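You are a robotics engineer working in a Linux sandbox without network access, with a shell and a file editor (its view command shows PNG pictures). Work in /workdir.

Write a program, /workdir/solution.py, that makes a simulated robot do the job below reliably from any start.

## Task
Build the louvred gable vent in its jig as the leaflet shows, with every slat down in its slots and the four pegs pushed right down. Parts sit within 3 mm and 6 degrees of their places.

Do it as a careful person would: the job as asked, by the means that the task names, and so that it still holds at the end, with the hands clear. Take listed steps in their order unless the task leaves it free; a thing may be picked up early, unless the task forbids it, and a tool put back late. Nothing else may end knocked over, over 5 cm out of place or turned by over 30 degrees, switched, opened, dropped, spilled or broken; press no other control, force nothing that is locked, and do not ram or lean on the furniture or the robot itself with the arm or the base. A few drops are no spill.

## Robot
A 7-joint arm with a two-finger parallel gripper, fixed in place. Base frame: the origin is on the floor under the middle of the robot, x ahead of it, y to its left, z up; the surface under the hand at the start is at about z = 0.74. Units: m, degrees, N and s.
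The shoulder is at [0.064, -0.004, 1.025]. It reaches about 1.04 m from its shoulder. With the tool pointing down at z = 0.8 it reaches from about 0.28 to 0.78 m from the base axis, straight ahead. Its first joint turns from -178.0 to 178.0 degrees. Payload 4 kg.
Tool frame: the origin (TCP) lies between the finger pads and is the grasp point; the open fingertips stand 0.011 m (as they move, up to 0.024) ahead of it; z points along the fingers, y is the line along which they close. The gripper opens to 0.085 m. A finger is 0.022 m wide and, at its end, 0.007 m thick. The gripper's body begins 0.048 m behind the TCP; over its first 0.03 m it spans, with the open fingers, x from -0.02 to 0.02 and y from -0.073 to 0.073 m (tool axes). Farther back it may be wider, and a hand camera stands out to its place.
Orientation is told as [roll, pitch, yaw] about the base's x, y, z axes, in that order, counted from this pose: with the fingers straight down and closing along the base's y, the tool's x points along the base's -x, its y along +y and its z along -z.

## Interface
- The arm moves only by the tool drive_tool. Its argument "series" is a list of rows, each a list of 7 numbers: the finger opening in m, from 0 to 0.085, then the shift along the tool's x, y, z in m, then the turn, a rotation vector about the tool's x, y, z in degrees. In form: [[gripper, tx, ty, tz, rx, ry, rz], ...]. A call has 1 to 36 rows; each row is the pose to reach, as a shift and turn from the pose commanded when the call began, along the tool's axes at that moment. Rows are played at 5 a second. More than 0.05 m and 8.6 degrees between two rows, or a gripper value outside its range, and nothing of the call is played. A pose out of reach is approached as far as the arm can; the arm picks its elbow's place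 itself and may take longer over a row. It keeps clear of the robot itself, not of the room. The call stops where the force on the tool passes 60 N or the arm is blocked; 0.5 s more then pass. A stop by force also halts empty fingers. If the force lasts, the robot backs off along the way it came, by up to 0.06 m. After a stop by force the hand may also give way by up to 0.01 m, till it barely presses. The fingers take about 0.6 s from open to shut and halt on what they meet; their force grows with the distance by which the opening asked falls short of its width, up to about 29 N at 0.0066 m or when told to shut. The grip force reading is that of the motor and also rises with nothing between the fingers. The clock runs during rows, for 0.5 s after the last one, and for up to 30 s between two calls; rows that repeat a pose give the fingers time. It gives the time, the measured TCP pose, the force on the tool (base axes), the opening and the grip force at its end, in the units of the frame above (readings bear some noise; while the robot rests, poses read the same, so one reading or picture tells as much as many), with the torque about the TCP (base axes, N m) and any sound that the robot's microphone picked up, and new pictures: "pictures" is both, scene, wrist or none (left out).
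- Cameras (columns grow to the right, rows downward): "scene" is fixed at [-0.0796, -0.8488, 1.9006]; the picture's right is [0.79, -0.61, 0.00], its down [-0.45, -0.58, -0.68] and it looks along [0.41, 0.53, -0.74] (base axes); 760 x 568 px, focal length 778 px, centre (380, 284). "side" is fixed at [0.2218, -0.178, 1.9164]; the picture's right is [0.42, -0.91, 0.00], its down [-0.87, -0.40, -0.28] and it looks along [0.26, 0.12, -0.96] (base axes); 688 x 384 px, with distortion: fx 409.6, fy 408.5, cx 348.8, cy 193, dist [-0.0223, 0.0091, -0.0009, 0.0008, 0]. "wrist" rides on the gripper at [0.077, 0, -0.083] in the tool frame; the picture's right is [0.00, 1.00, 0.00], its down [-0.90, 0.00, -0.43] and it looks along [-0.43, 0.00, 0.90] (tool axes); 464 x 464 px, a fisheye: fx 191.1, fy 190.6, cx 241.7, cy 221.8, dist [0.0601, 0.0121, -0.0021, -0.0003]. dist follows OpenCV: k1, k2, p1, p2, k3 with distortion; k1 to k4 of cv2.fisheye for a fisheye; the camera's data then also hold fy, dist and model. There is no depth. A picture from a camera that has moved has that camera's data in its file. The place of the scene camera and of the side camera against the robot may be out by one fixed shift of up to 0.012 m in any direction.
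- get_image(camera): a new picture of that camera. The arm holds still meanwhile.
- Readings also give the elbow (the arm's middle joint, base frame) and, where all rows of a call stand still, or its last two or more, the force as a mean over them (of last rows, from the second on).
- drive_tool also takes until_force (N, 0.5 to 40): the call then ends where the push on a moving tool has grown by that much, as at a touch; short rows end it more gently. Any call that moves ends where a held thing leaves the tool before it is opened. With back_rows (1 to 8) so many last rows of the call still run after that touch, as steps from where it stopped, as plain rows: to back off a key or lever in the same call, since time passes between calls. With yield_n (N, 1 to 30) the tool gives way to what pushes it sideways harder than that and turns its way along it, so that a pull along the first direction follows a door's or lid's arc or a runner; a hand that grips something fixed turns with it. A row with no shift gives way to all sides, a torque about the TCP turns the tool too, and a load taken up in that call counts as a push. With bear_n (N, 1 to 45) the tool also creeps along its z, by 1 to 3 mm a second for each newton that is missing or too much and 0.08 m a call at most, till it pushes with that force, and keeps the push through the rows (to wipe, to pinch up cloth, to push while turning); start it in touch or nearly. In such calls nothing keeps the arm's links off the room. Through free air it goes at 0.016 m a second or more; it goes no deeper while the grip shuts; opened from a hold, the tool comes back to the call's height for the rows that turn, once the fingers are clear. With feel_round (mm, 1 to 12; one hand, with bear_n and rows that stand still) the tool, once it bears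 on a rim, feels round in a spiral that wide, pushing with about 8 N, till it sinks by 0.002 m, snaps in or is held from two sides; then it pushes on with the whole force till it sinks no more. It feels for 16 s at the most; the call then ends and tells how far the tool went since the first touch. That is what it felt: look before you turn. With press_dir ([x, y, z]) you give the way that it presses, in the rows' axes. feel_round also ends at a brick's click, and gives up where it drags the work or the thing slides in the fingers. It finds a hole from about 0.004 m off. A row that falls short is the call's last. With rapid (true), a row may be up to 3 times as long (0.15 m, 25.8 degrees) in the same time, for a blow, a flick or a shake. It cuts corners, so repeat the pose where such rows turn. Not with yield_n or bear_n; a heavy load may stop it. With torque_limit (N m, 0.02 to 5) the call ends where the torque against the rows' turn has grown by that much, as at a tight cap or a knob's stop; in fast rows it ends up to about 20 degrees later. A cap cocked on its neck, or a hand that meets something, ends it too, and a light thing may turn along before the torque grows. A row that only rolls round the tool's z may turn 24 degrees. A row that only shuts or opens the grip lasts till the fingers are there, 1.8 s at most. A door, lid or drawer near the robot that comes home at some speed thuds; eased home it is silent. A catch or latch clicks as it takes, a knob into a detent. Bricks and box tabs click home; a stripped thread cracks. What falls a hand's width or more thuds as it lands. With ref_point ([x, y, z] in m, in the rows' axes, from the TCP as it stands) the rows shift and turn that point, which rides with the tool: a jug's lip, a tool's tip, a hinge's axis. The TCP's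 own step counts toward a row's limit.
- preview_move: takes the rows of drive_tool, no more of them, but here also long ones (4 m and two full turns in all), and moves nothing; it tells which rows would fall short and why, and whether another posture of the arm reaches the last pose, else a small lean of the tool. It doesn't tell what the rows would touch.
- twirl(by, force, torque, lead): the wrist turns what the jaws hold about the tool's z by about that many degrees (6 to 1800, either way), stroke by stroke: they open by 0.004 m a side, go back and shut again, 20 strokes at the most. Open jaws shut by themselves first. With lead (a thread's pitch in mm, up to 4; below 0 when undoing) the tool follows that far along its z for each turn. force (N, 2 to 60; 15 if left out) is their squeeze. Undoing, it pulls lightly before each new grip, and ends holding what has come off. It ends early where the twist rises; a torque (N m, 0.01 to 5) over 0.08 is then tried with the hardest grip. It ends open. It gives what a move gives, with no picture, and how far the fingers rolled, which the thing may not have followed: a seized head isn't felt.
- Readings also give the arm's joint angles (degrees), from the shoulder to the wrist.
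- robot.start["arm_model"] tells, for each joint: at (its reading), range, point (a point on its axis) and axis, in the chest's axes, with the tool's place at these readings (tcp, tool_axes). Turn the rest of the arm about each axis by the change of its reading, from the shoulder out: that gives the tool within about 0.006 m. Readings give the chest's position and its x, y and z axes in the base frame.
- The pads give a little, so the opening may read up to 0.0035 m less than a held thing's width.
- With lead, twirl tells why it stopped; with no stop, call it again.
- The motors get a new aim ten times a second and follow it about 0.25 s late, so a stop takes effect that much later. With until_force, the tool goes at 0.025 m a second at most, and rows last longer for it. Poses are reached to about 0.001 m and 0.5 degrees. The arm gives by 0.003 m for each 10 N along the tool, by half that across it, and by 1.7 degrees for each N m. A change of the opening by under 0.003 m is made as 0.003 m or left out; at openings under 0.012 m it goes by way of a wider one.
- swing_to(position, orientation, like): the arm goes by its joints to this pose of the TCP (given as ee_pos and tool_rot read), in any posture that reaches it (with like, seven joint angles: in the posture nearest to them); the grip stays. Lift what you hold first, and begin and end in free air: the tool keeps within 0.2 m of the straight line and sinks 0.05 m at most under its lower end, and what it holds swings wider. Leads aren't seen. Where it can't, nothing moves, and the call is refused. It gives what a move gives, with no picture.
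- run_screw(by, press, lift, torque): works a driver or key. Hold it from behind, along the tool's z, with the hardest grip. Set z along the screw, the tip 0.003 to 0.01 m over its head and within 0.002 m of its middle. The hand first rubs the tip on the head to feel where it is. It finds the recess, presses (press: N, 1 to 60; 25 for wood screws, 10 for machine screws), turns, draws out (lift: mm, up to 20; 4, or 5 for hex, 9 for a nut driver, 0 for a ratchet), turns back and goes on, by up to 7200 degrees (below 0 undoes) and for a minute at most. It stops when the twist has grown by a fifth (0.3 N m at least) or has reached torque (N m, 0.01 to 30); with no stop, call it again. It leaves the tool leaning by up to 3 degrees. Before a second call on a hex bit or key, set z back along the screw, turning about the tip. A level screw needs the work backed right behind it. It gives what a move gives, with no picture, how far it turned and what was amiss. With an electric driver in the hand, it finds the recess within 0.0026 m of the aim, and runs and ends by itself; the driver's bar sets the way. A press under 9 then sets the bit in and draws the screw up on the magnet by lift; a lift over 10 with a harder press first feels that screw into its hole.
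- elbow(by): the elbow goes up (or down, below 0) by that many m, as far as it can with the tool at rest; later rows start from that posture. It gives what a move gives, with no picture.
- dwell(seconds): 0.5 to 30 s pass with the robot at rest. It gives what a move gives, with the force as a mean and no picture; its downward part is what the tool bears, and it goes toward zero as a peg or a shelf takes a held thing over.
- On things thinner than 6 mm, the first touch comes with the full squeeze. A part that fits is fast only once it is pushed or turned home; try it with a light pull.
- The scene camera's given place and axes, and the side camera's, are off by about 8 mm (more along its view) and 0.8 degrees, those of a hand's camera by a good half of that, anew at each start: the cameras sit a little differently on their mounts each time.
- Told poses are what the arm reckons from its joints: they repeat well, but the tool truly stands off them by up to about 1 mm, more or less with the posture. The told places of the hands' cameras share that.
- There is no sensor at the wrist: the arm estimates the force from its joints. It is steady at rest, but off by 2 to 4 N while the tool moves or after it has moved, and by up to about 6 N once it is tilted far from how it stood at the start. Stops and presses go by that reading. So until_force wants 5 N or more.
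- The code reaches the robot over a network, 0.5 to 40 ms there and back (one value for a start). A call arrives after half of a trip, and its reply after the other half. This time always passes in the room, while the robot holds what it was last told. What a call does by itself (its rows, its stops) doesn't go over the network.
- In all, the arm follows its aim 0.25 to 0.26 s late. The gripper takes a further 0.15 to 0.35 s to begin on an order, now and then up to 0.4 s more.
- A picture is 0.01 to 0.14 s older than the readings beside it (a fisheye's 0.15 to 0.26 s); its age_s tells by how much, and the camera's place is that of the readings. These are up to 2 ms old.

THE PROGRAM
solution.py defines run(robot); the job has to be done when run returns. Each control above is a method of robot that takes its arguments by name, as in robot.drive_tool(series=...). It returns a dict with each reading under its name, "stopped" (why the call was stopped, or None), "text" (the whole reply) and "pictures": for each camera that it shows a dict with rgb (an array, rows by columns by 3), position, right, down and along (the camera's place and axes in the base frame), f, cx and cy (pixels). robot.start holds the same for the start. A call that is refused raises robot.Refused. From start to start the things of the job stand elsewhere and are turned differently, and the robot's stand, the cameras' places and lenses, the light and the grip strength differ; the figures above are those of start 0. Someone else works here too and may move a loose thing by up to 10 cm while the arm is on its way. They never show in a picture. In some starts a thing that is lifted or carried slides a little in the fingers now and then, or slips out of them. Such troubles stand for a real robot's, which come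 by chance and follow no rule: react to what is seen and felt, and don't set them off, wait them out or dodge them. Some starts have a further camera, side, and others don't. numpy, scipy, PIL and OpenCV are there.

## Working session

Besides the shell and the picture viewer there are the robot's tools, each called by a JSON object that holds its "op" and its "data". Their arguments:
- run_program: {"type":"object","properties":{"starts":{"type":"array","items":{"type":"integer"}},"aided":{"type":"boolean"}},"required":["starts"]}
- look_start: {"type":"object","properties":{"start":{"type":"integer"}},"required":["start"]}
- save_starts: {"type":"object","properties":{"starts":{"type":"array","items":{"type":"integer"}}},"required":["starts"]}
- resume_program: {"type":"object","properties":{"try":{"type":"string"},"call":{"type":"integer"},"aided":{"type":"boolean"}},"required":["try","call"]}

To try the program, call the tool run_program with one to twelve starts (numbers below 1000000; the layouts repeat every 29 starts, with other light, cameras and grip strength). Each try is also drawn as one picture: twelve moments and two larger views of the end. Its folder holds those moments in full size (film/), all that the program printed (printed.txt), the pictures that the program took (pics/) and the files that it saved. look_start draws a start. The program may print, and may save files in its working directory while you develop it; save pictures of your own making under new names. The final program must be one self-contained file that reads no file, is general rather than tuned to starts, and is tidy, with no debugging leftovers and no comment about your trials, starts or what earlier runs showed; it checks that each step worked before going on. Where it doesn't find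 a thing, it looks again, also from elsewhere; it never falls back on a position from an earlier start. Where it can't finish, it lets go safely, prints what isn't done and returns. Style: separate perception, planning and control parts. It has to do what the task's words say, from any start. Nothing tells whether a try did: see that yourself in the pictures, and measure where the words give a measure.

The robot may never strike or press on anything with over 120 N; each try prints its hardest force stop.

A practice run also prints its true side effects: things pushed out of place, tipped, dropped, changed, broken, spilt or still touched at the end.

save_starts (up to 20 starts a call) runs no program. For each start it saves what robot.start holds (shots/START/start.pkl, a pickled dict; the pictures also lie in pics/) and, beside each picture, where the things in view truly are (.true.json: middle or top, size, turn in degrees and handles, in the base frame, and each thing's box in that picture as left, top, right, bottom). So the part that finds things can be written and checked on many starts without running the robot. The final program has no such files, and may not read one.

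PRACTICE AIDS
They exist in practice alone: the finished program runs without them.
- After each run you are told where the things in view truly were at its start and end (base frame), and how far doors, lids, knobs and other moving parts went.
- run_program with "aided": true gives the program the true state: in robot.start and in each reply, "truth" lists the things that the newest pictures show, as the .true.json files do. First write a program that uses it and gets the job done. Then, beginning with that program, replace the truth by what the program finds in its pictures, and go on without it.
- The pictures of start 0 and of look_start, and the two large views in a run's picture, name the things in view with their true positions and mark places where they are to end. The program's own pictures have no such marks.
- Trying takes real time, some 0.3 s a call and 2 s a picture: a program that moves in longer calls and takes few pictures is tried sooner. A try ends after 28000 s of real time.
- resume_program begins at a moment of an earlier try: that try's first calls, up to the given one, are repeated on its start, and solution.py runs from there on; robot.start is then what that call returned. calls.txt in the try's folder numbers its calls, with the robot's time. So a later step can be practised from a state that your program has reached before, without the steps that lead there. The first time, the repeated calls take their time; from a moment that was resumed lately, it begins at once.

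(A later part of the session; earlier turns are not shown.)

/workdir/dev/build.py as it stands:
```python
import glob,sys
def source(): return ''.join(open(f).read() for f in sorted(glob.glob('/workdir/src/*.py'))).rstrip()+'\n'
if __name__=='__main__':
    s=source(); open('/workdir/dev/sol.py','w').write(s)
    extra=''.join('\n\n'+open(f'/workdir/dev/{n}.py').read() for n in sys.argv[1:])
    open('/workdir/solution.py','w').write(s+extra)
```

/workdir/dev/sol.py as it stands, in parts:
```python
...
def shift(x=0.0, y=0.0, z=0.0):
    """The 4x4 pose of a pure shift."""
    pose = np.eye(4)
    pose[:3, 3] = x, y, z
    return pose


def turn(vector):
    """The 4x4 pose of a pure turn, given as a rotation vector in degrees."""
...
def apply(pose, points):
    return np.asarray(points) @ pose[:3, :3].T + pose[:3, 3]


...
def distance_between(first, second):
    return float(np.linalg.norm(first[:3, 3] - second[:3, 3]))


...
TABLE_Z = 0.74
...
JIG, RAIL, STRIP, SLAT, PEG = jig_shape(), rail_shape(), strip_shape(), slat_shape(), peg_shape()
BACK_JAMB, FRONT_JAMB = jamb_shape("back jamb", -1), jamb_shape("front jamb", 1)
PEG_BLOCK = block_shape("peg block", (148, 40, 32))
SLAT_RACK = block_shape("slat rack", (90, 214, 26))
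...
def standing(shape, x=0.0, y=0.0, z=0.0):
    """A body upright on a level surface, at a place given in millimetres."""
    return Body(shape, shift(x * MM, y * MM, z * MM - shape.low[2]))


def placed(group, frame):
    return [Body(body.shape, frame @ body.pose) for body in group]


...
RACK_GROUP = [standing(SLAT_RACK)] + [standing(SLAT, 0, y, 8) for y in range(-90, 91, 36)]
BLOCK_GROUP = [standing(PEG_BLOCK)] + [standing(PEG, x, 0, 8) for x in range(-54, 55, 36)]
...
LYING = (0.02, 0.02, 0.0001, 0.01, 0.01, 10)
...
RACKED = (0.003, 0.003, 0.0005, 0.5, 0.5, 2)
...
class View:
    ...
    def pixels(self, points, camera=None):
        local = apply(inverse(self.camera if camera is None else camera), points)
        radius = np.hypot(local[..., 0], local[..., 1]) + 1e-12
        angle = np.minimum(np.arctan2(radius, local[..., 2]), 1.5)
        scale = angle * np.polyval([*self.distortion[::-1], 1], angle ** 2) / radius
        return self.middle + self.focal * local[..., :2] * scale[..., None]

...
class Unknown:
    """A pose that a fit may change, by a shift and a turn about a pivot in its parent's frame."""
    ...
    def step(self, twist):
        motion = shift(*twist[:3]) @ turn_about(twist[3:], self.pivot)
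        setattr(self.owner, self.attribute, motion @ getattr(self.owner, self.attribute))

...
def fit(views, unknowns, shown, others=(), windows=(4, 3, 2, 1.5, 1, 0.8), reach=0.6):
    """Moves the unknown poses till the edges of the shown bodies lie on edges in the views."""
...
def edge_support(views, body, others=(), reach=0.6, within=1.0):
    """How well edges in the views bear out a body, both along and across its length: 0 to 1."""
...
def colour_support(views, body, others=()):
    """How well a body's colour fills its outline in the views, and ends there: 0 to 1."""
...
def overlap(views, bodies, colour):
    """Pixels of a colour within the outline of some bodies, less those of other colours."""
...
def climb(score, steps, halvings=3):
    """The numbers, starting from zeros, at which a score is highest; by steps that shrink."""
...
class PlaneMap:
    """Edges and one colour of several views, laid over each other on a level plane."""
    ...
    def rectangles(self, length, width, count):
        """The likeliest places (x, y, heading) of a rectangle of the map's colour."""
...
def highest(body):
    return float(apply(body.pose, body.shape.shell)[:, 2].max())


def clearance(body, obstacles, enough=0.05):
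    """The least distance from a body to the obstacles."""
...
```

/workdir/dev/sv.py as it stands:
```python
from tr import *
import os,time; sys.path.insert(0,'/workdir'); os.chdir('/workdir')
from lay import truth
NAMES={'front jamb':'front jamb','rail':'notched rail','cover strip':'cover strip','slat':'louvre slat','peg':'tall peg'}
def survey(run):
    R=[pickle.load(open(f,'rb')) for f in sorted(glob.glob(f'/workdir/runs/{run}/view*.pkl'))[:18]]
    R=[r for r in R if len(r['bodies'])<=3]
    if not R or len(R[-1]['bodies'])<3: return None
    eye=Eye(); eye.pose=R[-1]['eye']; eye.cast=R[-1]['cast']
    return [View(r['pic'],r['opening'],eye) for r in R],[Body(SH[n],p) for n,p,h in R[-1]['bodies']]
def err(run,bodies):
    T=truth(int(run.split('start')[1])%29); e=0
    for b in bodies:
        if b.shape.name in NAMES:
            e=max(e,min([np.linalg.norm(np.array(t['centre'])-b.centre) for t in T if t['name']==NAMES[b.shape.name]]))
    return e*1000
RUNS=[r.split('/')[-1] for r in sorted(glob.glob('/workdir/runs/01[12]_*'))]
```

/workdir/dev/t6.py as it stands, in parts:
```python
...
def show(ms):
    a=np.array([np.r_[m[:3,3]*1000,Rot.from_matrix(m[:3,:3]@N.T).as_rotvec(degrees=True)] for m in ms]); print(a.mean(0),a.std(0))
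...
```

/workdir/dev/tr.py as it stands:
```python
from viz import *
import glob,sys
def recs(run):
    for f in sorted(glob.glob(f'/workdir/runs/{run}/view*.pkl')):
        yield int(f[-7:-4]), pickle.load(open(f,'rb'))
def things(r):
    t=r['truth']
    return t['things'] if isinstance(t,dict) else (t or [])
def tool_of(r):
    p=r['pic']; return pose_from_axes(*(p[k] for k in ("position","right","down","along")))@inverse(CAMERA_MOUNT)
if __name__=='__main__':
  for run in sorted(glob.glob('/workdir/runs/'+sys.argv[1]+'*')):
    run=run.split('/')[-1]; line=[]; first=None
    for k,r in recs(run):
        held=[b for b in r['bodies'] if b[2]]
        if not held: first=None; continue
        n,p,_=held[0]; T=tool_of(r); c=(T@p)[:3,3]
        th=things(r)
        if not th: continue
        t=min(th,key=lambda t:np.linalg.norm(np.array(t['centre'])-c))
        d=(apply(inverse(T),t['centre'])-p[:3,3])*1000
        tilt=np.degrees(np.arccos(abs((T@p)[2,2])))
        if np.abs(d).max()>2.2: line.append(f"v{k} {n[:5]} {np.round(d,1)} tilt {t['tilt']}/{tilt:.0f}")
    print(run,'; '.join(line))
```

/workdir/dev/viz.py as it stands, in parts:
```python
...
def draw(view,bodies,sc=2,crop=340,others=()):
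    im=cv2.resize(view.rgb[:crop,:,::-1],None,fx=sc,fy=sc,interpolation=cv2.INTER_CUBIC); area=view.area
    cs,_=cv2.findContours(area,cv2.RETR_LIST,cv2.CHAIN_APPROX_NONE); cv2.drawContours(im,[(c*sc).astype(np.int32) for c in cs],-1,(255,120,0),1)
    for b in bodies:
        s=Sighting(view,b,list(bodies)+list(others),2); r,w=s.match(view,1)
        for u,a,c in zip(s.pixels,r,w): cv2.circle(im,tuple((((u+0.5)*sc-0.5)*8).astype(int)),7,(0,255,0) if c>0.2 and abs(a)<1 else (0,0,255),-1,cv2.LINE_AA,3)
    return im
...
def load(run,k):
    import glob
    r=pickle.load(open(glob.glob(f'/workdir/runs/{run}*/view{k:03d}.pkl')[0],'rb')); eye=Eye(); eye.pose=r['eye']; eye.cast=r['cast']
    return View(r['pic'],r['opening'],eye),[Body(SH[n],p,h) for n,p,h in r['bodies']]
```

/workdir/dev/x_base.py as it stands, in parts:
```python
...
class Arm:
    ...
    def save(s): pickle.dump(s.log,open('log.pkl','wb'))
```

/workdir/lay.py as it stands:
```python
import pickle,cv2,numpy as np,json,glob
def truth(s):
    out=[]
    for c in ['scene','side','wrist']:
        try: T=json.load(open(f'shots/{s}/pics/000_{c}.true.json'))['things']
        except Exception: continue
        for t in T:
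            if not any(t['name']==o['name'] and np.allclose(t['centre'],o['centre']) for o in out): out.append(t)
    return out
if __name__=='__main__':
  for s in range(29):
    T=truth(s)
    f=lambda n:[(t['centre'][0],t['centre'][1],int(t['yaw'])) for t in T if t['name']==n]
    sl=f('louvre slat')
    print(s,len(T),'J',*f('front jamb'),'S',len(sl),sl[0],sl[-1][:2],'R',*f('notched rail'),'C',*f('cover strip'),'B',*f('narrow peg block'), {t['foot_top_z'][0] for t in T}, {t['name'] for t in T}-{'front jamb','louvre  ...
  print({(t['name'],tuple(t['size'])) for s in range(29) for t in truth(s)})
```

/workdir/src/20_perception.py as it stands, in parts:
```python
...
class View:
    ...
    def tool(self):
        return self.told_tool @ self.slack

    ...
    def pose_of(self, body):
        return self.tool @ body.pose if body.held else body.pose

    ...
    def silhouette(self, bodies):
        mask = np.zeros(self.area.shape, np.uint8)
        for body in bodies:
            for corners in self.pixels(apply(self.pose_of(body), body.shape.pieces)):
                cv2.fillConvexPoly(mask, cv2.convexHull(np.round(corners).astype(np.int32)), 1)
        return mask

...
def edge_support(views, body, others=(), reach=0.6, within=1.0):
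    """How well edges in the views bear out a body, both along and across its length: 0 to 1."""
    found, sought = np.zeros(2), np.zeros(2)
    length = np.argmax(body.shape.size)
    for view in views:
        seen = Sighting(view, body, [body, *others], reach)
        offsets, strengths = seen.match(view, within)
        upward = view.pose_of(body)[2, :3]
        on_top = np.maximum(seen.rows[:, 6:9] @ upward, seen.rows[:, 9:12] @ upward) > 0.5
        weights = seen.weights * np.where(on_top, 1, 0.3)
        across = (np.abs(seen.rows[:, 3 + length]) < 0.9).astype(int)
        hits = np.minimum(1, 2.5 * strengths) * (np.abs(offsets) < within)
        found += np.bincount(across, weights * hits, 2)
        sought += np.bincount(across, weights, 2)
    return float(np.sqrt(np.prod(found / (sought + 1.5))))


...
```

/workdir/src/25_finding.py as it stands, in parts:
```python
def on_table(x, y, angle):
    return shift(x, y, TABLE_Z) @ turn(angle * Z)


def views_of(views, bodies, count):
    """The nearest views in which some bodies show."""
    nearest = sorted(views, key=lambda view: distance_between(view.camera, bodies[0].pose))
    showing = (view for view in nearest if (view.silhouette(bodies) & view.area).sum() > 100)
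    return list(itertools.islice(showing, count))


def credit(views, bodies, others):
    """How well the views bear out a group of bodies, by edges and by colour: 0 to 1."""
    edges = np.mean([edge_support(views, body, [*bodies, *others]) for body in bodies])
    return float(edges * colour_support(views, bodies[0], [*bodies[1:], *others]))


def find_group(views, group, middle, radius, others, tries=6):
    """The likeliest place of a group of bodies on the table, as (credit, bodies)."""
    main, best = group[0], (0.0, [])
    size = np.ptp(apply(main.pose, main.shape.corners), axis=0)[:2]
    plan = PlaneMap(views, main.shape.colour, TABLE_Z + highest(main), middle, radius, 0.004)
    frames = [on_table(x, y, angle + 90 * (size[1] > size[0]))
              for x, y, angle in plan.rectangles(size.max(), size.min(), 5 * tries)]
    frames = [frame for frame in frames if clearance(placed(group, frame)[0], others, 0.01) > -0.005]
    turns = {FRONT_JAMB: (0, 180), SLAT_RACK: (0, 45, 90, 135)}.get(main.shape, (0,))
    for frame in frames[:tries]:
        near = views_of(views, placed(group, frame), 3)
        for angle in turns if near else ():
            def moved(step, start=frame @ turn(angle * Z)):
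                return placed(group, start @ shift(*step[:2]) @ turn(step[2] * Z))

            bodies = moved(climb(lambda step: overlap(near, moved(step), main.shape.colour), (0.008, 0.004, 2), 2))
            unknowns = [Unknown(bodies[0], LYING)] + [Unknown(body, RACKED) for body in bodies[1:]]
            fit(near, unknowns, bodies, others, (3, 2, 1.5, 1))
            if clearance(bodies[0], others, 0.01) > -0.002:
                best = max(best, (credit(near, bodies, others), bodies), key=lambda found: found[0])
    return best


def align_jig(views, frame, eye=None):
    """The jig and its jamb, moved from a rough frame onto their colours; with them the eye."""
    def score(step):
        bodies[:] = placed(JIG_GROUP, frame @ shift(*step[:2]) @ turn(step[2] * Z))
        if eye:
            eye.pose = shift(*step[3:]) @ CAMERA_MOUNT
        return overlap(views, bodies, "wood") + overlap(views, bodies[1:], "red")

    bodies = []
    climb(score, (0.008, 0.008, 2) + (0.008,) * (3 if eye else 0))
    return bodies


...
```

View /workdir/v/a.png

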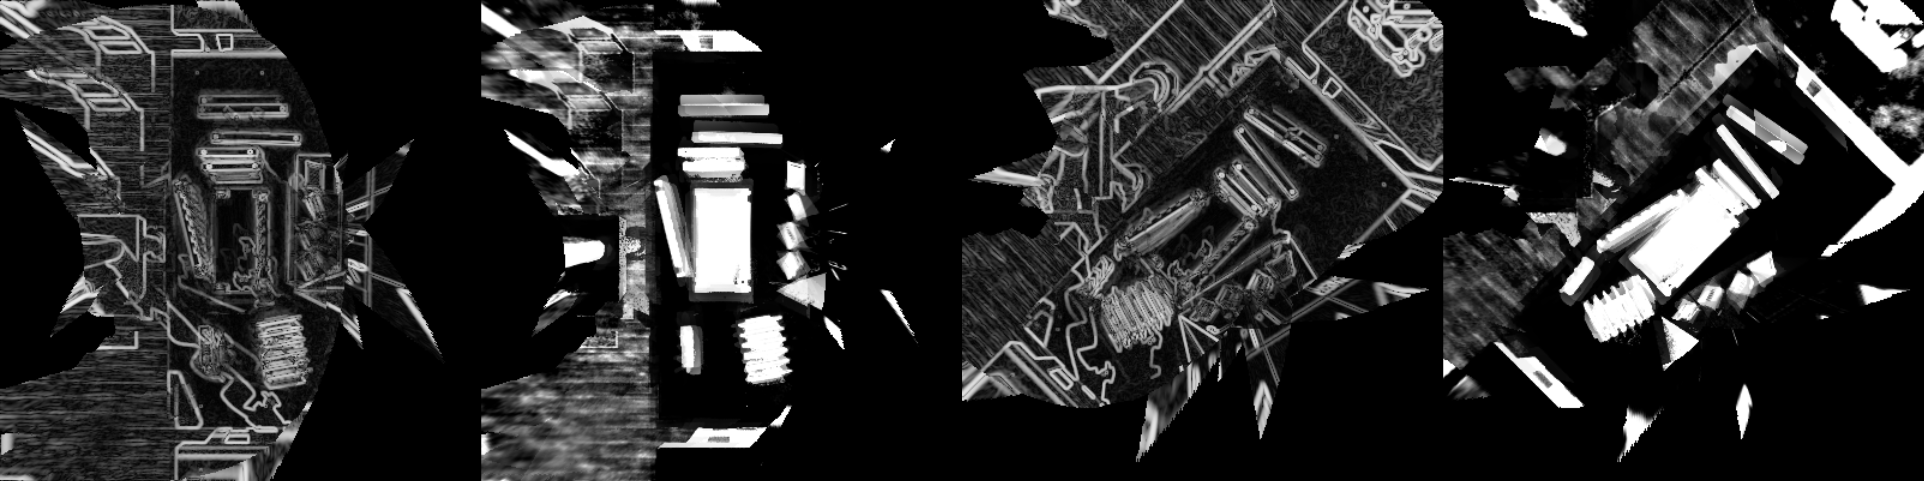

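```bash
cd /workdir; python3 - <<'E'
f='src/25_finding.py'
s=open(f).read()
a=s.index('def find_group'); b=s.index('def align_jig')
s=s[:a]+'''def settle(views, group, frame, others):
    """A group of bodies fitted to the views from a rough frame, as (credit, bodies)."""
    bodies = placed(group, frame)
    unknowns = [Unknown(bodies[0], LYING)] + [Unknown(body, RACKED) for body in bodies[1:]]
    fit(views, unknowns, bodies, others, (3, 2, 1.5, 1))
    return credit(views, bodies, others) * (clearance(bodies[0], others, 0.01) > -0.002), bodies


def onto_colour(views, group, frame):
    """The frame nearby in which a group of bodies covers the most of its colour."""
    def moved(step):
        return frame @ shift(*step[:2]) @ turn(step[2] * Z)

    colour = group[0].shape.colour
    return moved(climb(lambda step: overlap(views, placed(group, moved(step)), colour), (0.008, 0.004, 2), 2))


def find_group(views, group, middle, radius, others, tries=6):
    """The likeliest place of a group of bodies on the table, as (credit, bodies)."""
    main, found = group[0], [(0.0, [])]
    size = np.ptp(apply(main.pose, main.shape.corners), axis=0)[:2]
    plan = PlaneMap(views, main.shape.colour, TABLE_Z + highest(main), middle, radius, 0.004)
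    frames = [on_table(x, y, angle + 90 * (size[1] > size[0]))
              for x, y, angle in plan.rectangles(size.max(), size.min(), 5 * tries)]
    frames = [frame for frame in frames if clearance(placed(group, frame)[0], others, 0.01) > -0.005]
    turns = {FRONT_JAMB: (0, 180), SLAT_RACK: (0, 45, 90, 135)}.get(main.shape, (0,))
    for frame in frames[:tries]:
        near = views_of(views, placed(group, frame), 3)
        for angle in turns if near else ():
            start = frame @ turn(angle * Z)
            found += [settle(near, group, rough, others) for rough in (start, onto_colour(near, group, start))]
        if max(score for score, _ in found) > 0.8:
            break
    return max(found, key=lambda result: result[0])


'''+s[b:]
open(f,'w').write(s)
E
cd dev; python3 build.py x_dev; cat > t23.py <<'E'
from sv import *
from multiprocessing import Pool
def one(run):
    r=survey(run)
    if not r: return run
    V,B=r; t0=time.process_time(); out=[]
    for g in [[standing(FRONT_JAMB)], RACK_GROUP, BLOCK_GROUP] + 2 * [[standing(STRIP)], [standing(RAIL)]]:
        sc,bs=find_group(V,g,B[0].centre,0.8,B); B=B+bs; out.append(f'{sc:.2f}/{err(run,bs):.0f}')
    return run+' '+' '.join(out)+f' {time.process_time()-t0:.0f}s'
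cv2.setNumThreads(1)
with Pool(2) as p:
    for l in p.imap(one,RUNS): print(l)
E
OMP_NUM_THREADS=1 python3 t23.py
```

```text
011_start100 0.83/0 0.56/1 0.50/1 0.87/1 0.81/1 0.79/1 0.69/1 19s
011_start101 0.83/0 0.61/3 0.73/1 0.88/0 0.88/0 0.86/1 0.78/1 17s
011_start102 0.90/0 0.81/1 0.86/1 0.94/1 0.95/1 0.96/1 0.90/0 9s
011_start103 0.79/0 0.61/1 0.36/1 0.88/1 0.76/0 0.91/1 0.73/0 20s
011_start104 0.86/1 0.67/1 0.46/1 0.91/1 0.80/1 0.91/1 0.91/1 19s
011_start105 0.85/1 0.77/1 0.51/1 0.95/1 0.89/0 0.91/1 0.89/1 17s
011_start107 0.81/0 0.78/1 0.71/1 0.93/1 0.81/1 0.91/1 0.90/1 17s
011_start108 0.86/0 0.80/1 0.66/1 0.93/0 0.91/0 0.92/1 0.87/0 17s
011_start109 0.84/1 0.77/3 0.84/2 0.94/1 0.93/1 0.95/2 0.93/1 16s
011_start110 0.84/0 0.72/1 0.62/1 0.91/1 0.91/0 0.92/1 0.79/1 19s
011_start111 0.83/1 0.81/1 0.79/1 0.94/1 0.92/1 0.95/1 0.91/1 10s
011_start112 0.85/1 0.79/1 0.80/1 0.90/1 0.93/1 0.92/1 0.94/1 16s
012_start100 0.83/0 0.56/1 0.49/1 0.87/1 0.82/1 0.80/1 0.68/1 19s
012_start102 0.91/0 0.82/1 0.87/1 0.95/1 0.88/1 0.96/1 0.94/1 9s
012_start104 0.87/1 0.67/1 0.47/1 0.92/1 0.91/0 0.91/1 0.84/1 20s
012_start105 0.86/1 0.78/1 0.54/1 0.95/1 0.88/0 0.90/1 0.89/1 19s
012_start112 0.87/1 0.80/1 0.79/1 0.90/1 0.93/1 0.92/1 0.93/1 18s
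012_start113
012_start114 0.79/0 0.71/1 0.73/1 0.92/1 0.81/1 0.87/1 0.88/1 19s
012_start115 0.83/1 0.79/3 0.77/1 0.94/1 0.94/1 0.96/0 0.94/0 22s
012_start116 0.86/1 0.69/2 0.77/1 0.91/1 0.76/0 0.91/0 0.80/1 21s
012_start117 0.79/0 0.76/1 0.78/1 0.94/1 0.72/0 0.94/1 0.76/1 22s
012_start118 0.89/0 0.82/1 0.78/1 0.95/1 0.94/0 0.97/1 0.93/1 16s
012_start119 0.89/2 0.72/2 0.73/1 0.93/2 0.89/2 0.92/2 0.82/1 22s
```

```bash
cd /workdir/dev; cat > t24.py <<'E'
from sv import *
ims=[]
for run in ('011_start103','011_start104','011_start100'):
    V,B=survey(run); _,A=load(run,15); G=[b for b in A if b.shape in (PEG_BLOCK,PEG)]; O=[b for b in A if b not in G]
    near=views_of(V,G,3)
    print(run,[round(edge_support(near,b,A),2) for b in G],colour_support(near,G[0],G[1:]+O))
    for v in near[:2]:
        c=v.pixels(G[0].centre); im=draw(v,G,4,336,O); raw=cv2.resize(v.rgb[...,::-1],None,fx=4,fy=4,interpolation=cv2.INTER_CUBIC)
        x,y=(c*4).astype(int); 
        for i in (raw,im): ims.append(cv2.getRectSubPix(i,(440,330),(float(x),float(y))))
save(ims,4)
E
python3 t24.py
```

```text
011_start103 [0.75, 0.8, 0.0, 0.0, 0.5] 0.8676944112202846
011_start104 [0.95, 0.72, 0.0, 0.51, 0.72] 0.797326683712093
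011_start100 [0.85, 0.74, 0.63, 0.0, 0.6] 0.8895768532928564
```

View /workdir/v/a.png

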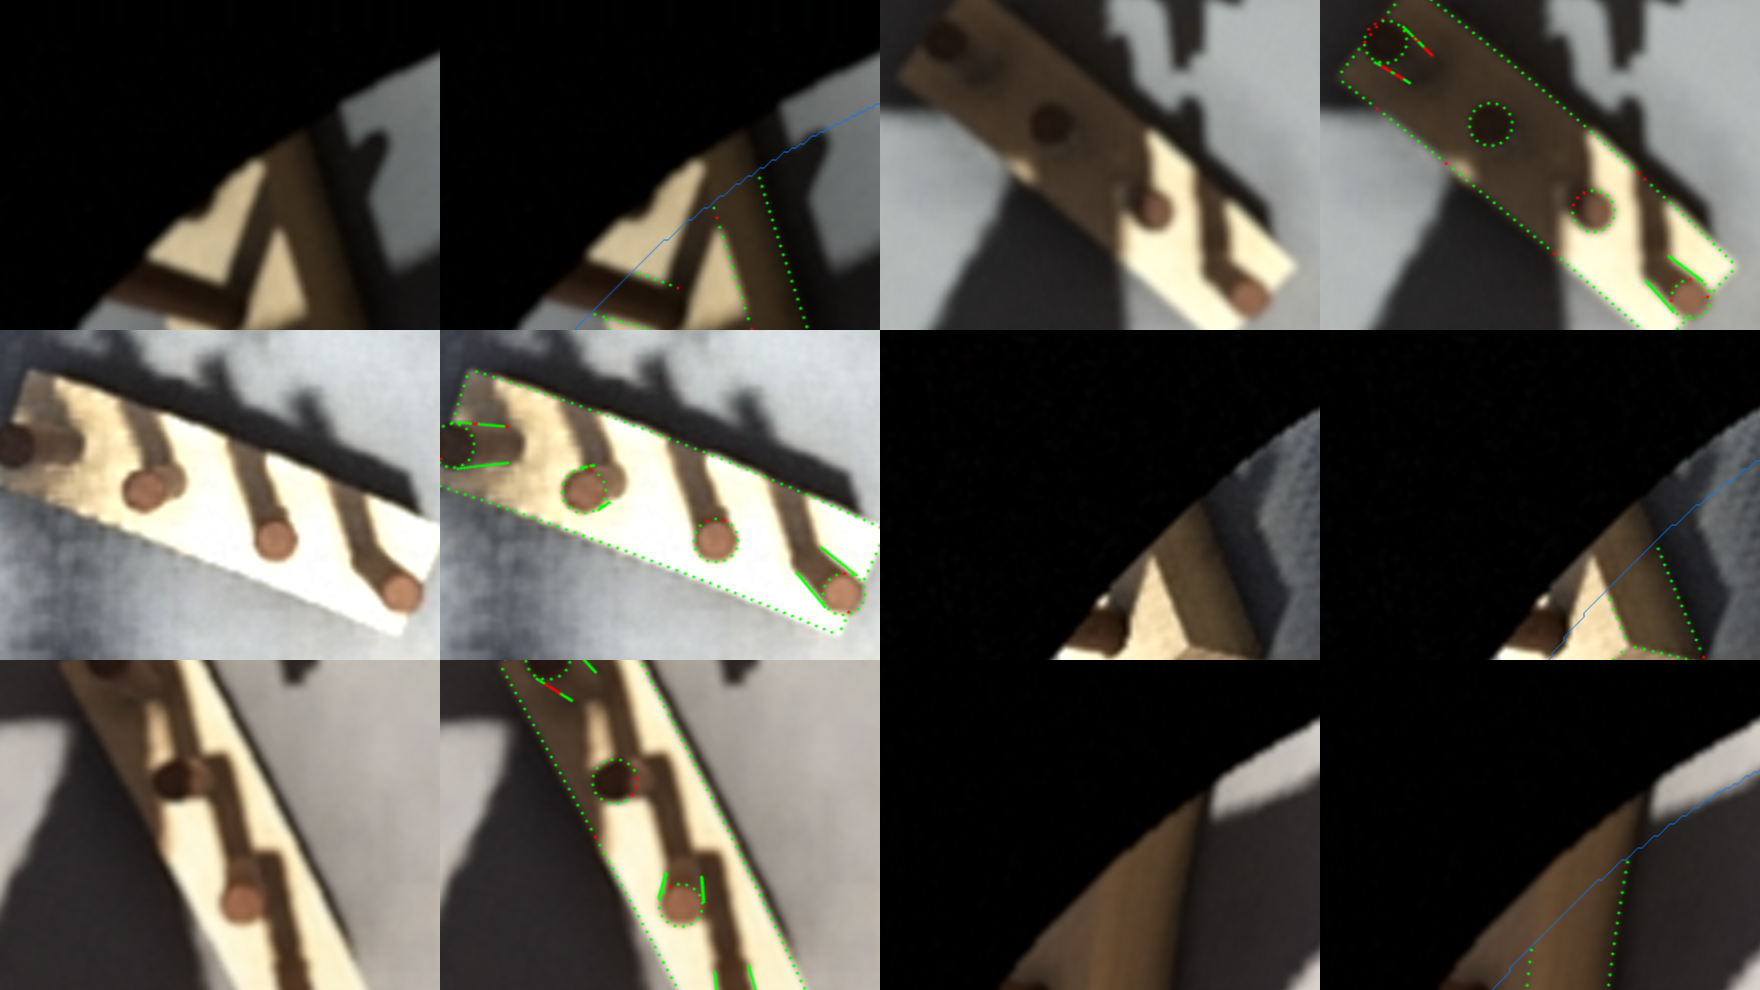

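```bash
cd /workdir; python3 - <<'E'
def sub(f,a,b):
    s=open(f).read(); assert s.count(a)==1,(f,a,s.count(a)); open(f,'w').write(s.replace(a,b))
sub('src/20_perception.py','np.prod(found / (sought + 1.5))','np.prod((found + 0.6) / (sought + 2))')
sub('src/25_finding.py','''    """The nearest views in which some bodies show."""
    nearest = sorted(views, key=lambda view: distance_between(view.camera, bodies[0].pose))
    showing = (view for view in nearest if (view.silhouette(bodies) & view.area).sum() > 100)
    return list(itertools.islice(showing, count))
''','''    """The views in which some bodies show largest."""
    sizes = [int((view.silhouette(bodies) & view.area).sum()) for view in views]
    return [views[k] for k in np.argsort(sizes)[::-1][:count] if sizes[k] > 100]
''')
E
cd dev; python3 build.py x_dev; cat > t24.py <<'E'
from sv import *
ims=[]
for run in ('011_start103','011_start101','011_start107','011_start109'):
    for k in (98,112):
        for kk in range(k-3,k+4):
            v,A=load(run,kk)
            if A[-1].held and A[-1].shape is PEG and A[-1].pose is not None and (v.tool[2,3]>0.88): break
        c=v.pixels(apply(v.pose_of(A[-1]),(0,0,-0.015))); raw=cv2.resize((255*(v.rgb[...,::-1]/255)**0.6).astype(np.uint8),None,fx=6,fy=6,interpolation=cv2.INTER_CUBIC)
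        ims.append(cv2.getRectSubPix(raw,(220,520),tuple(map(float,c*6))))
save(ims,8)
E
python3 t24.py
```

```text
(no output)
```

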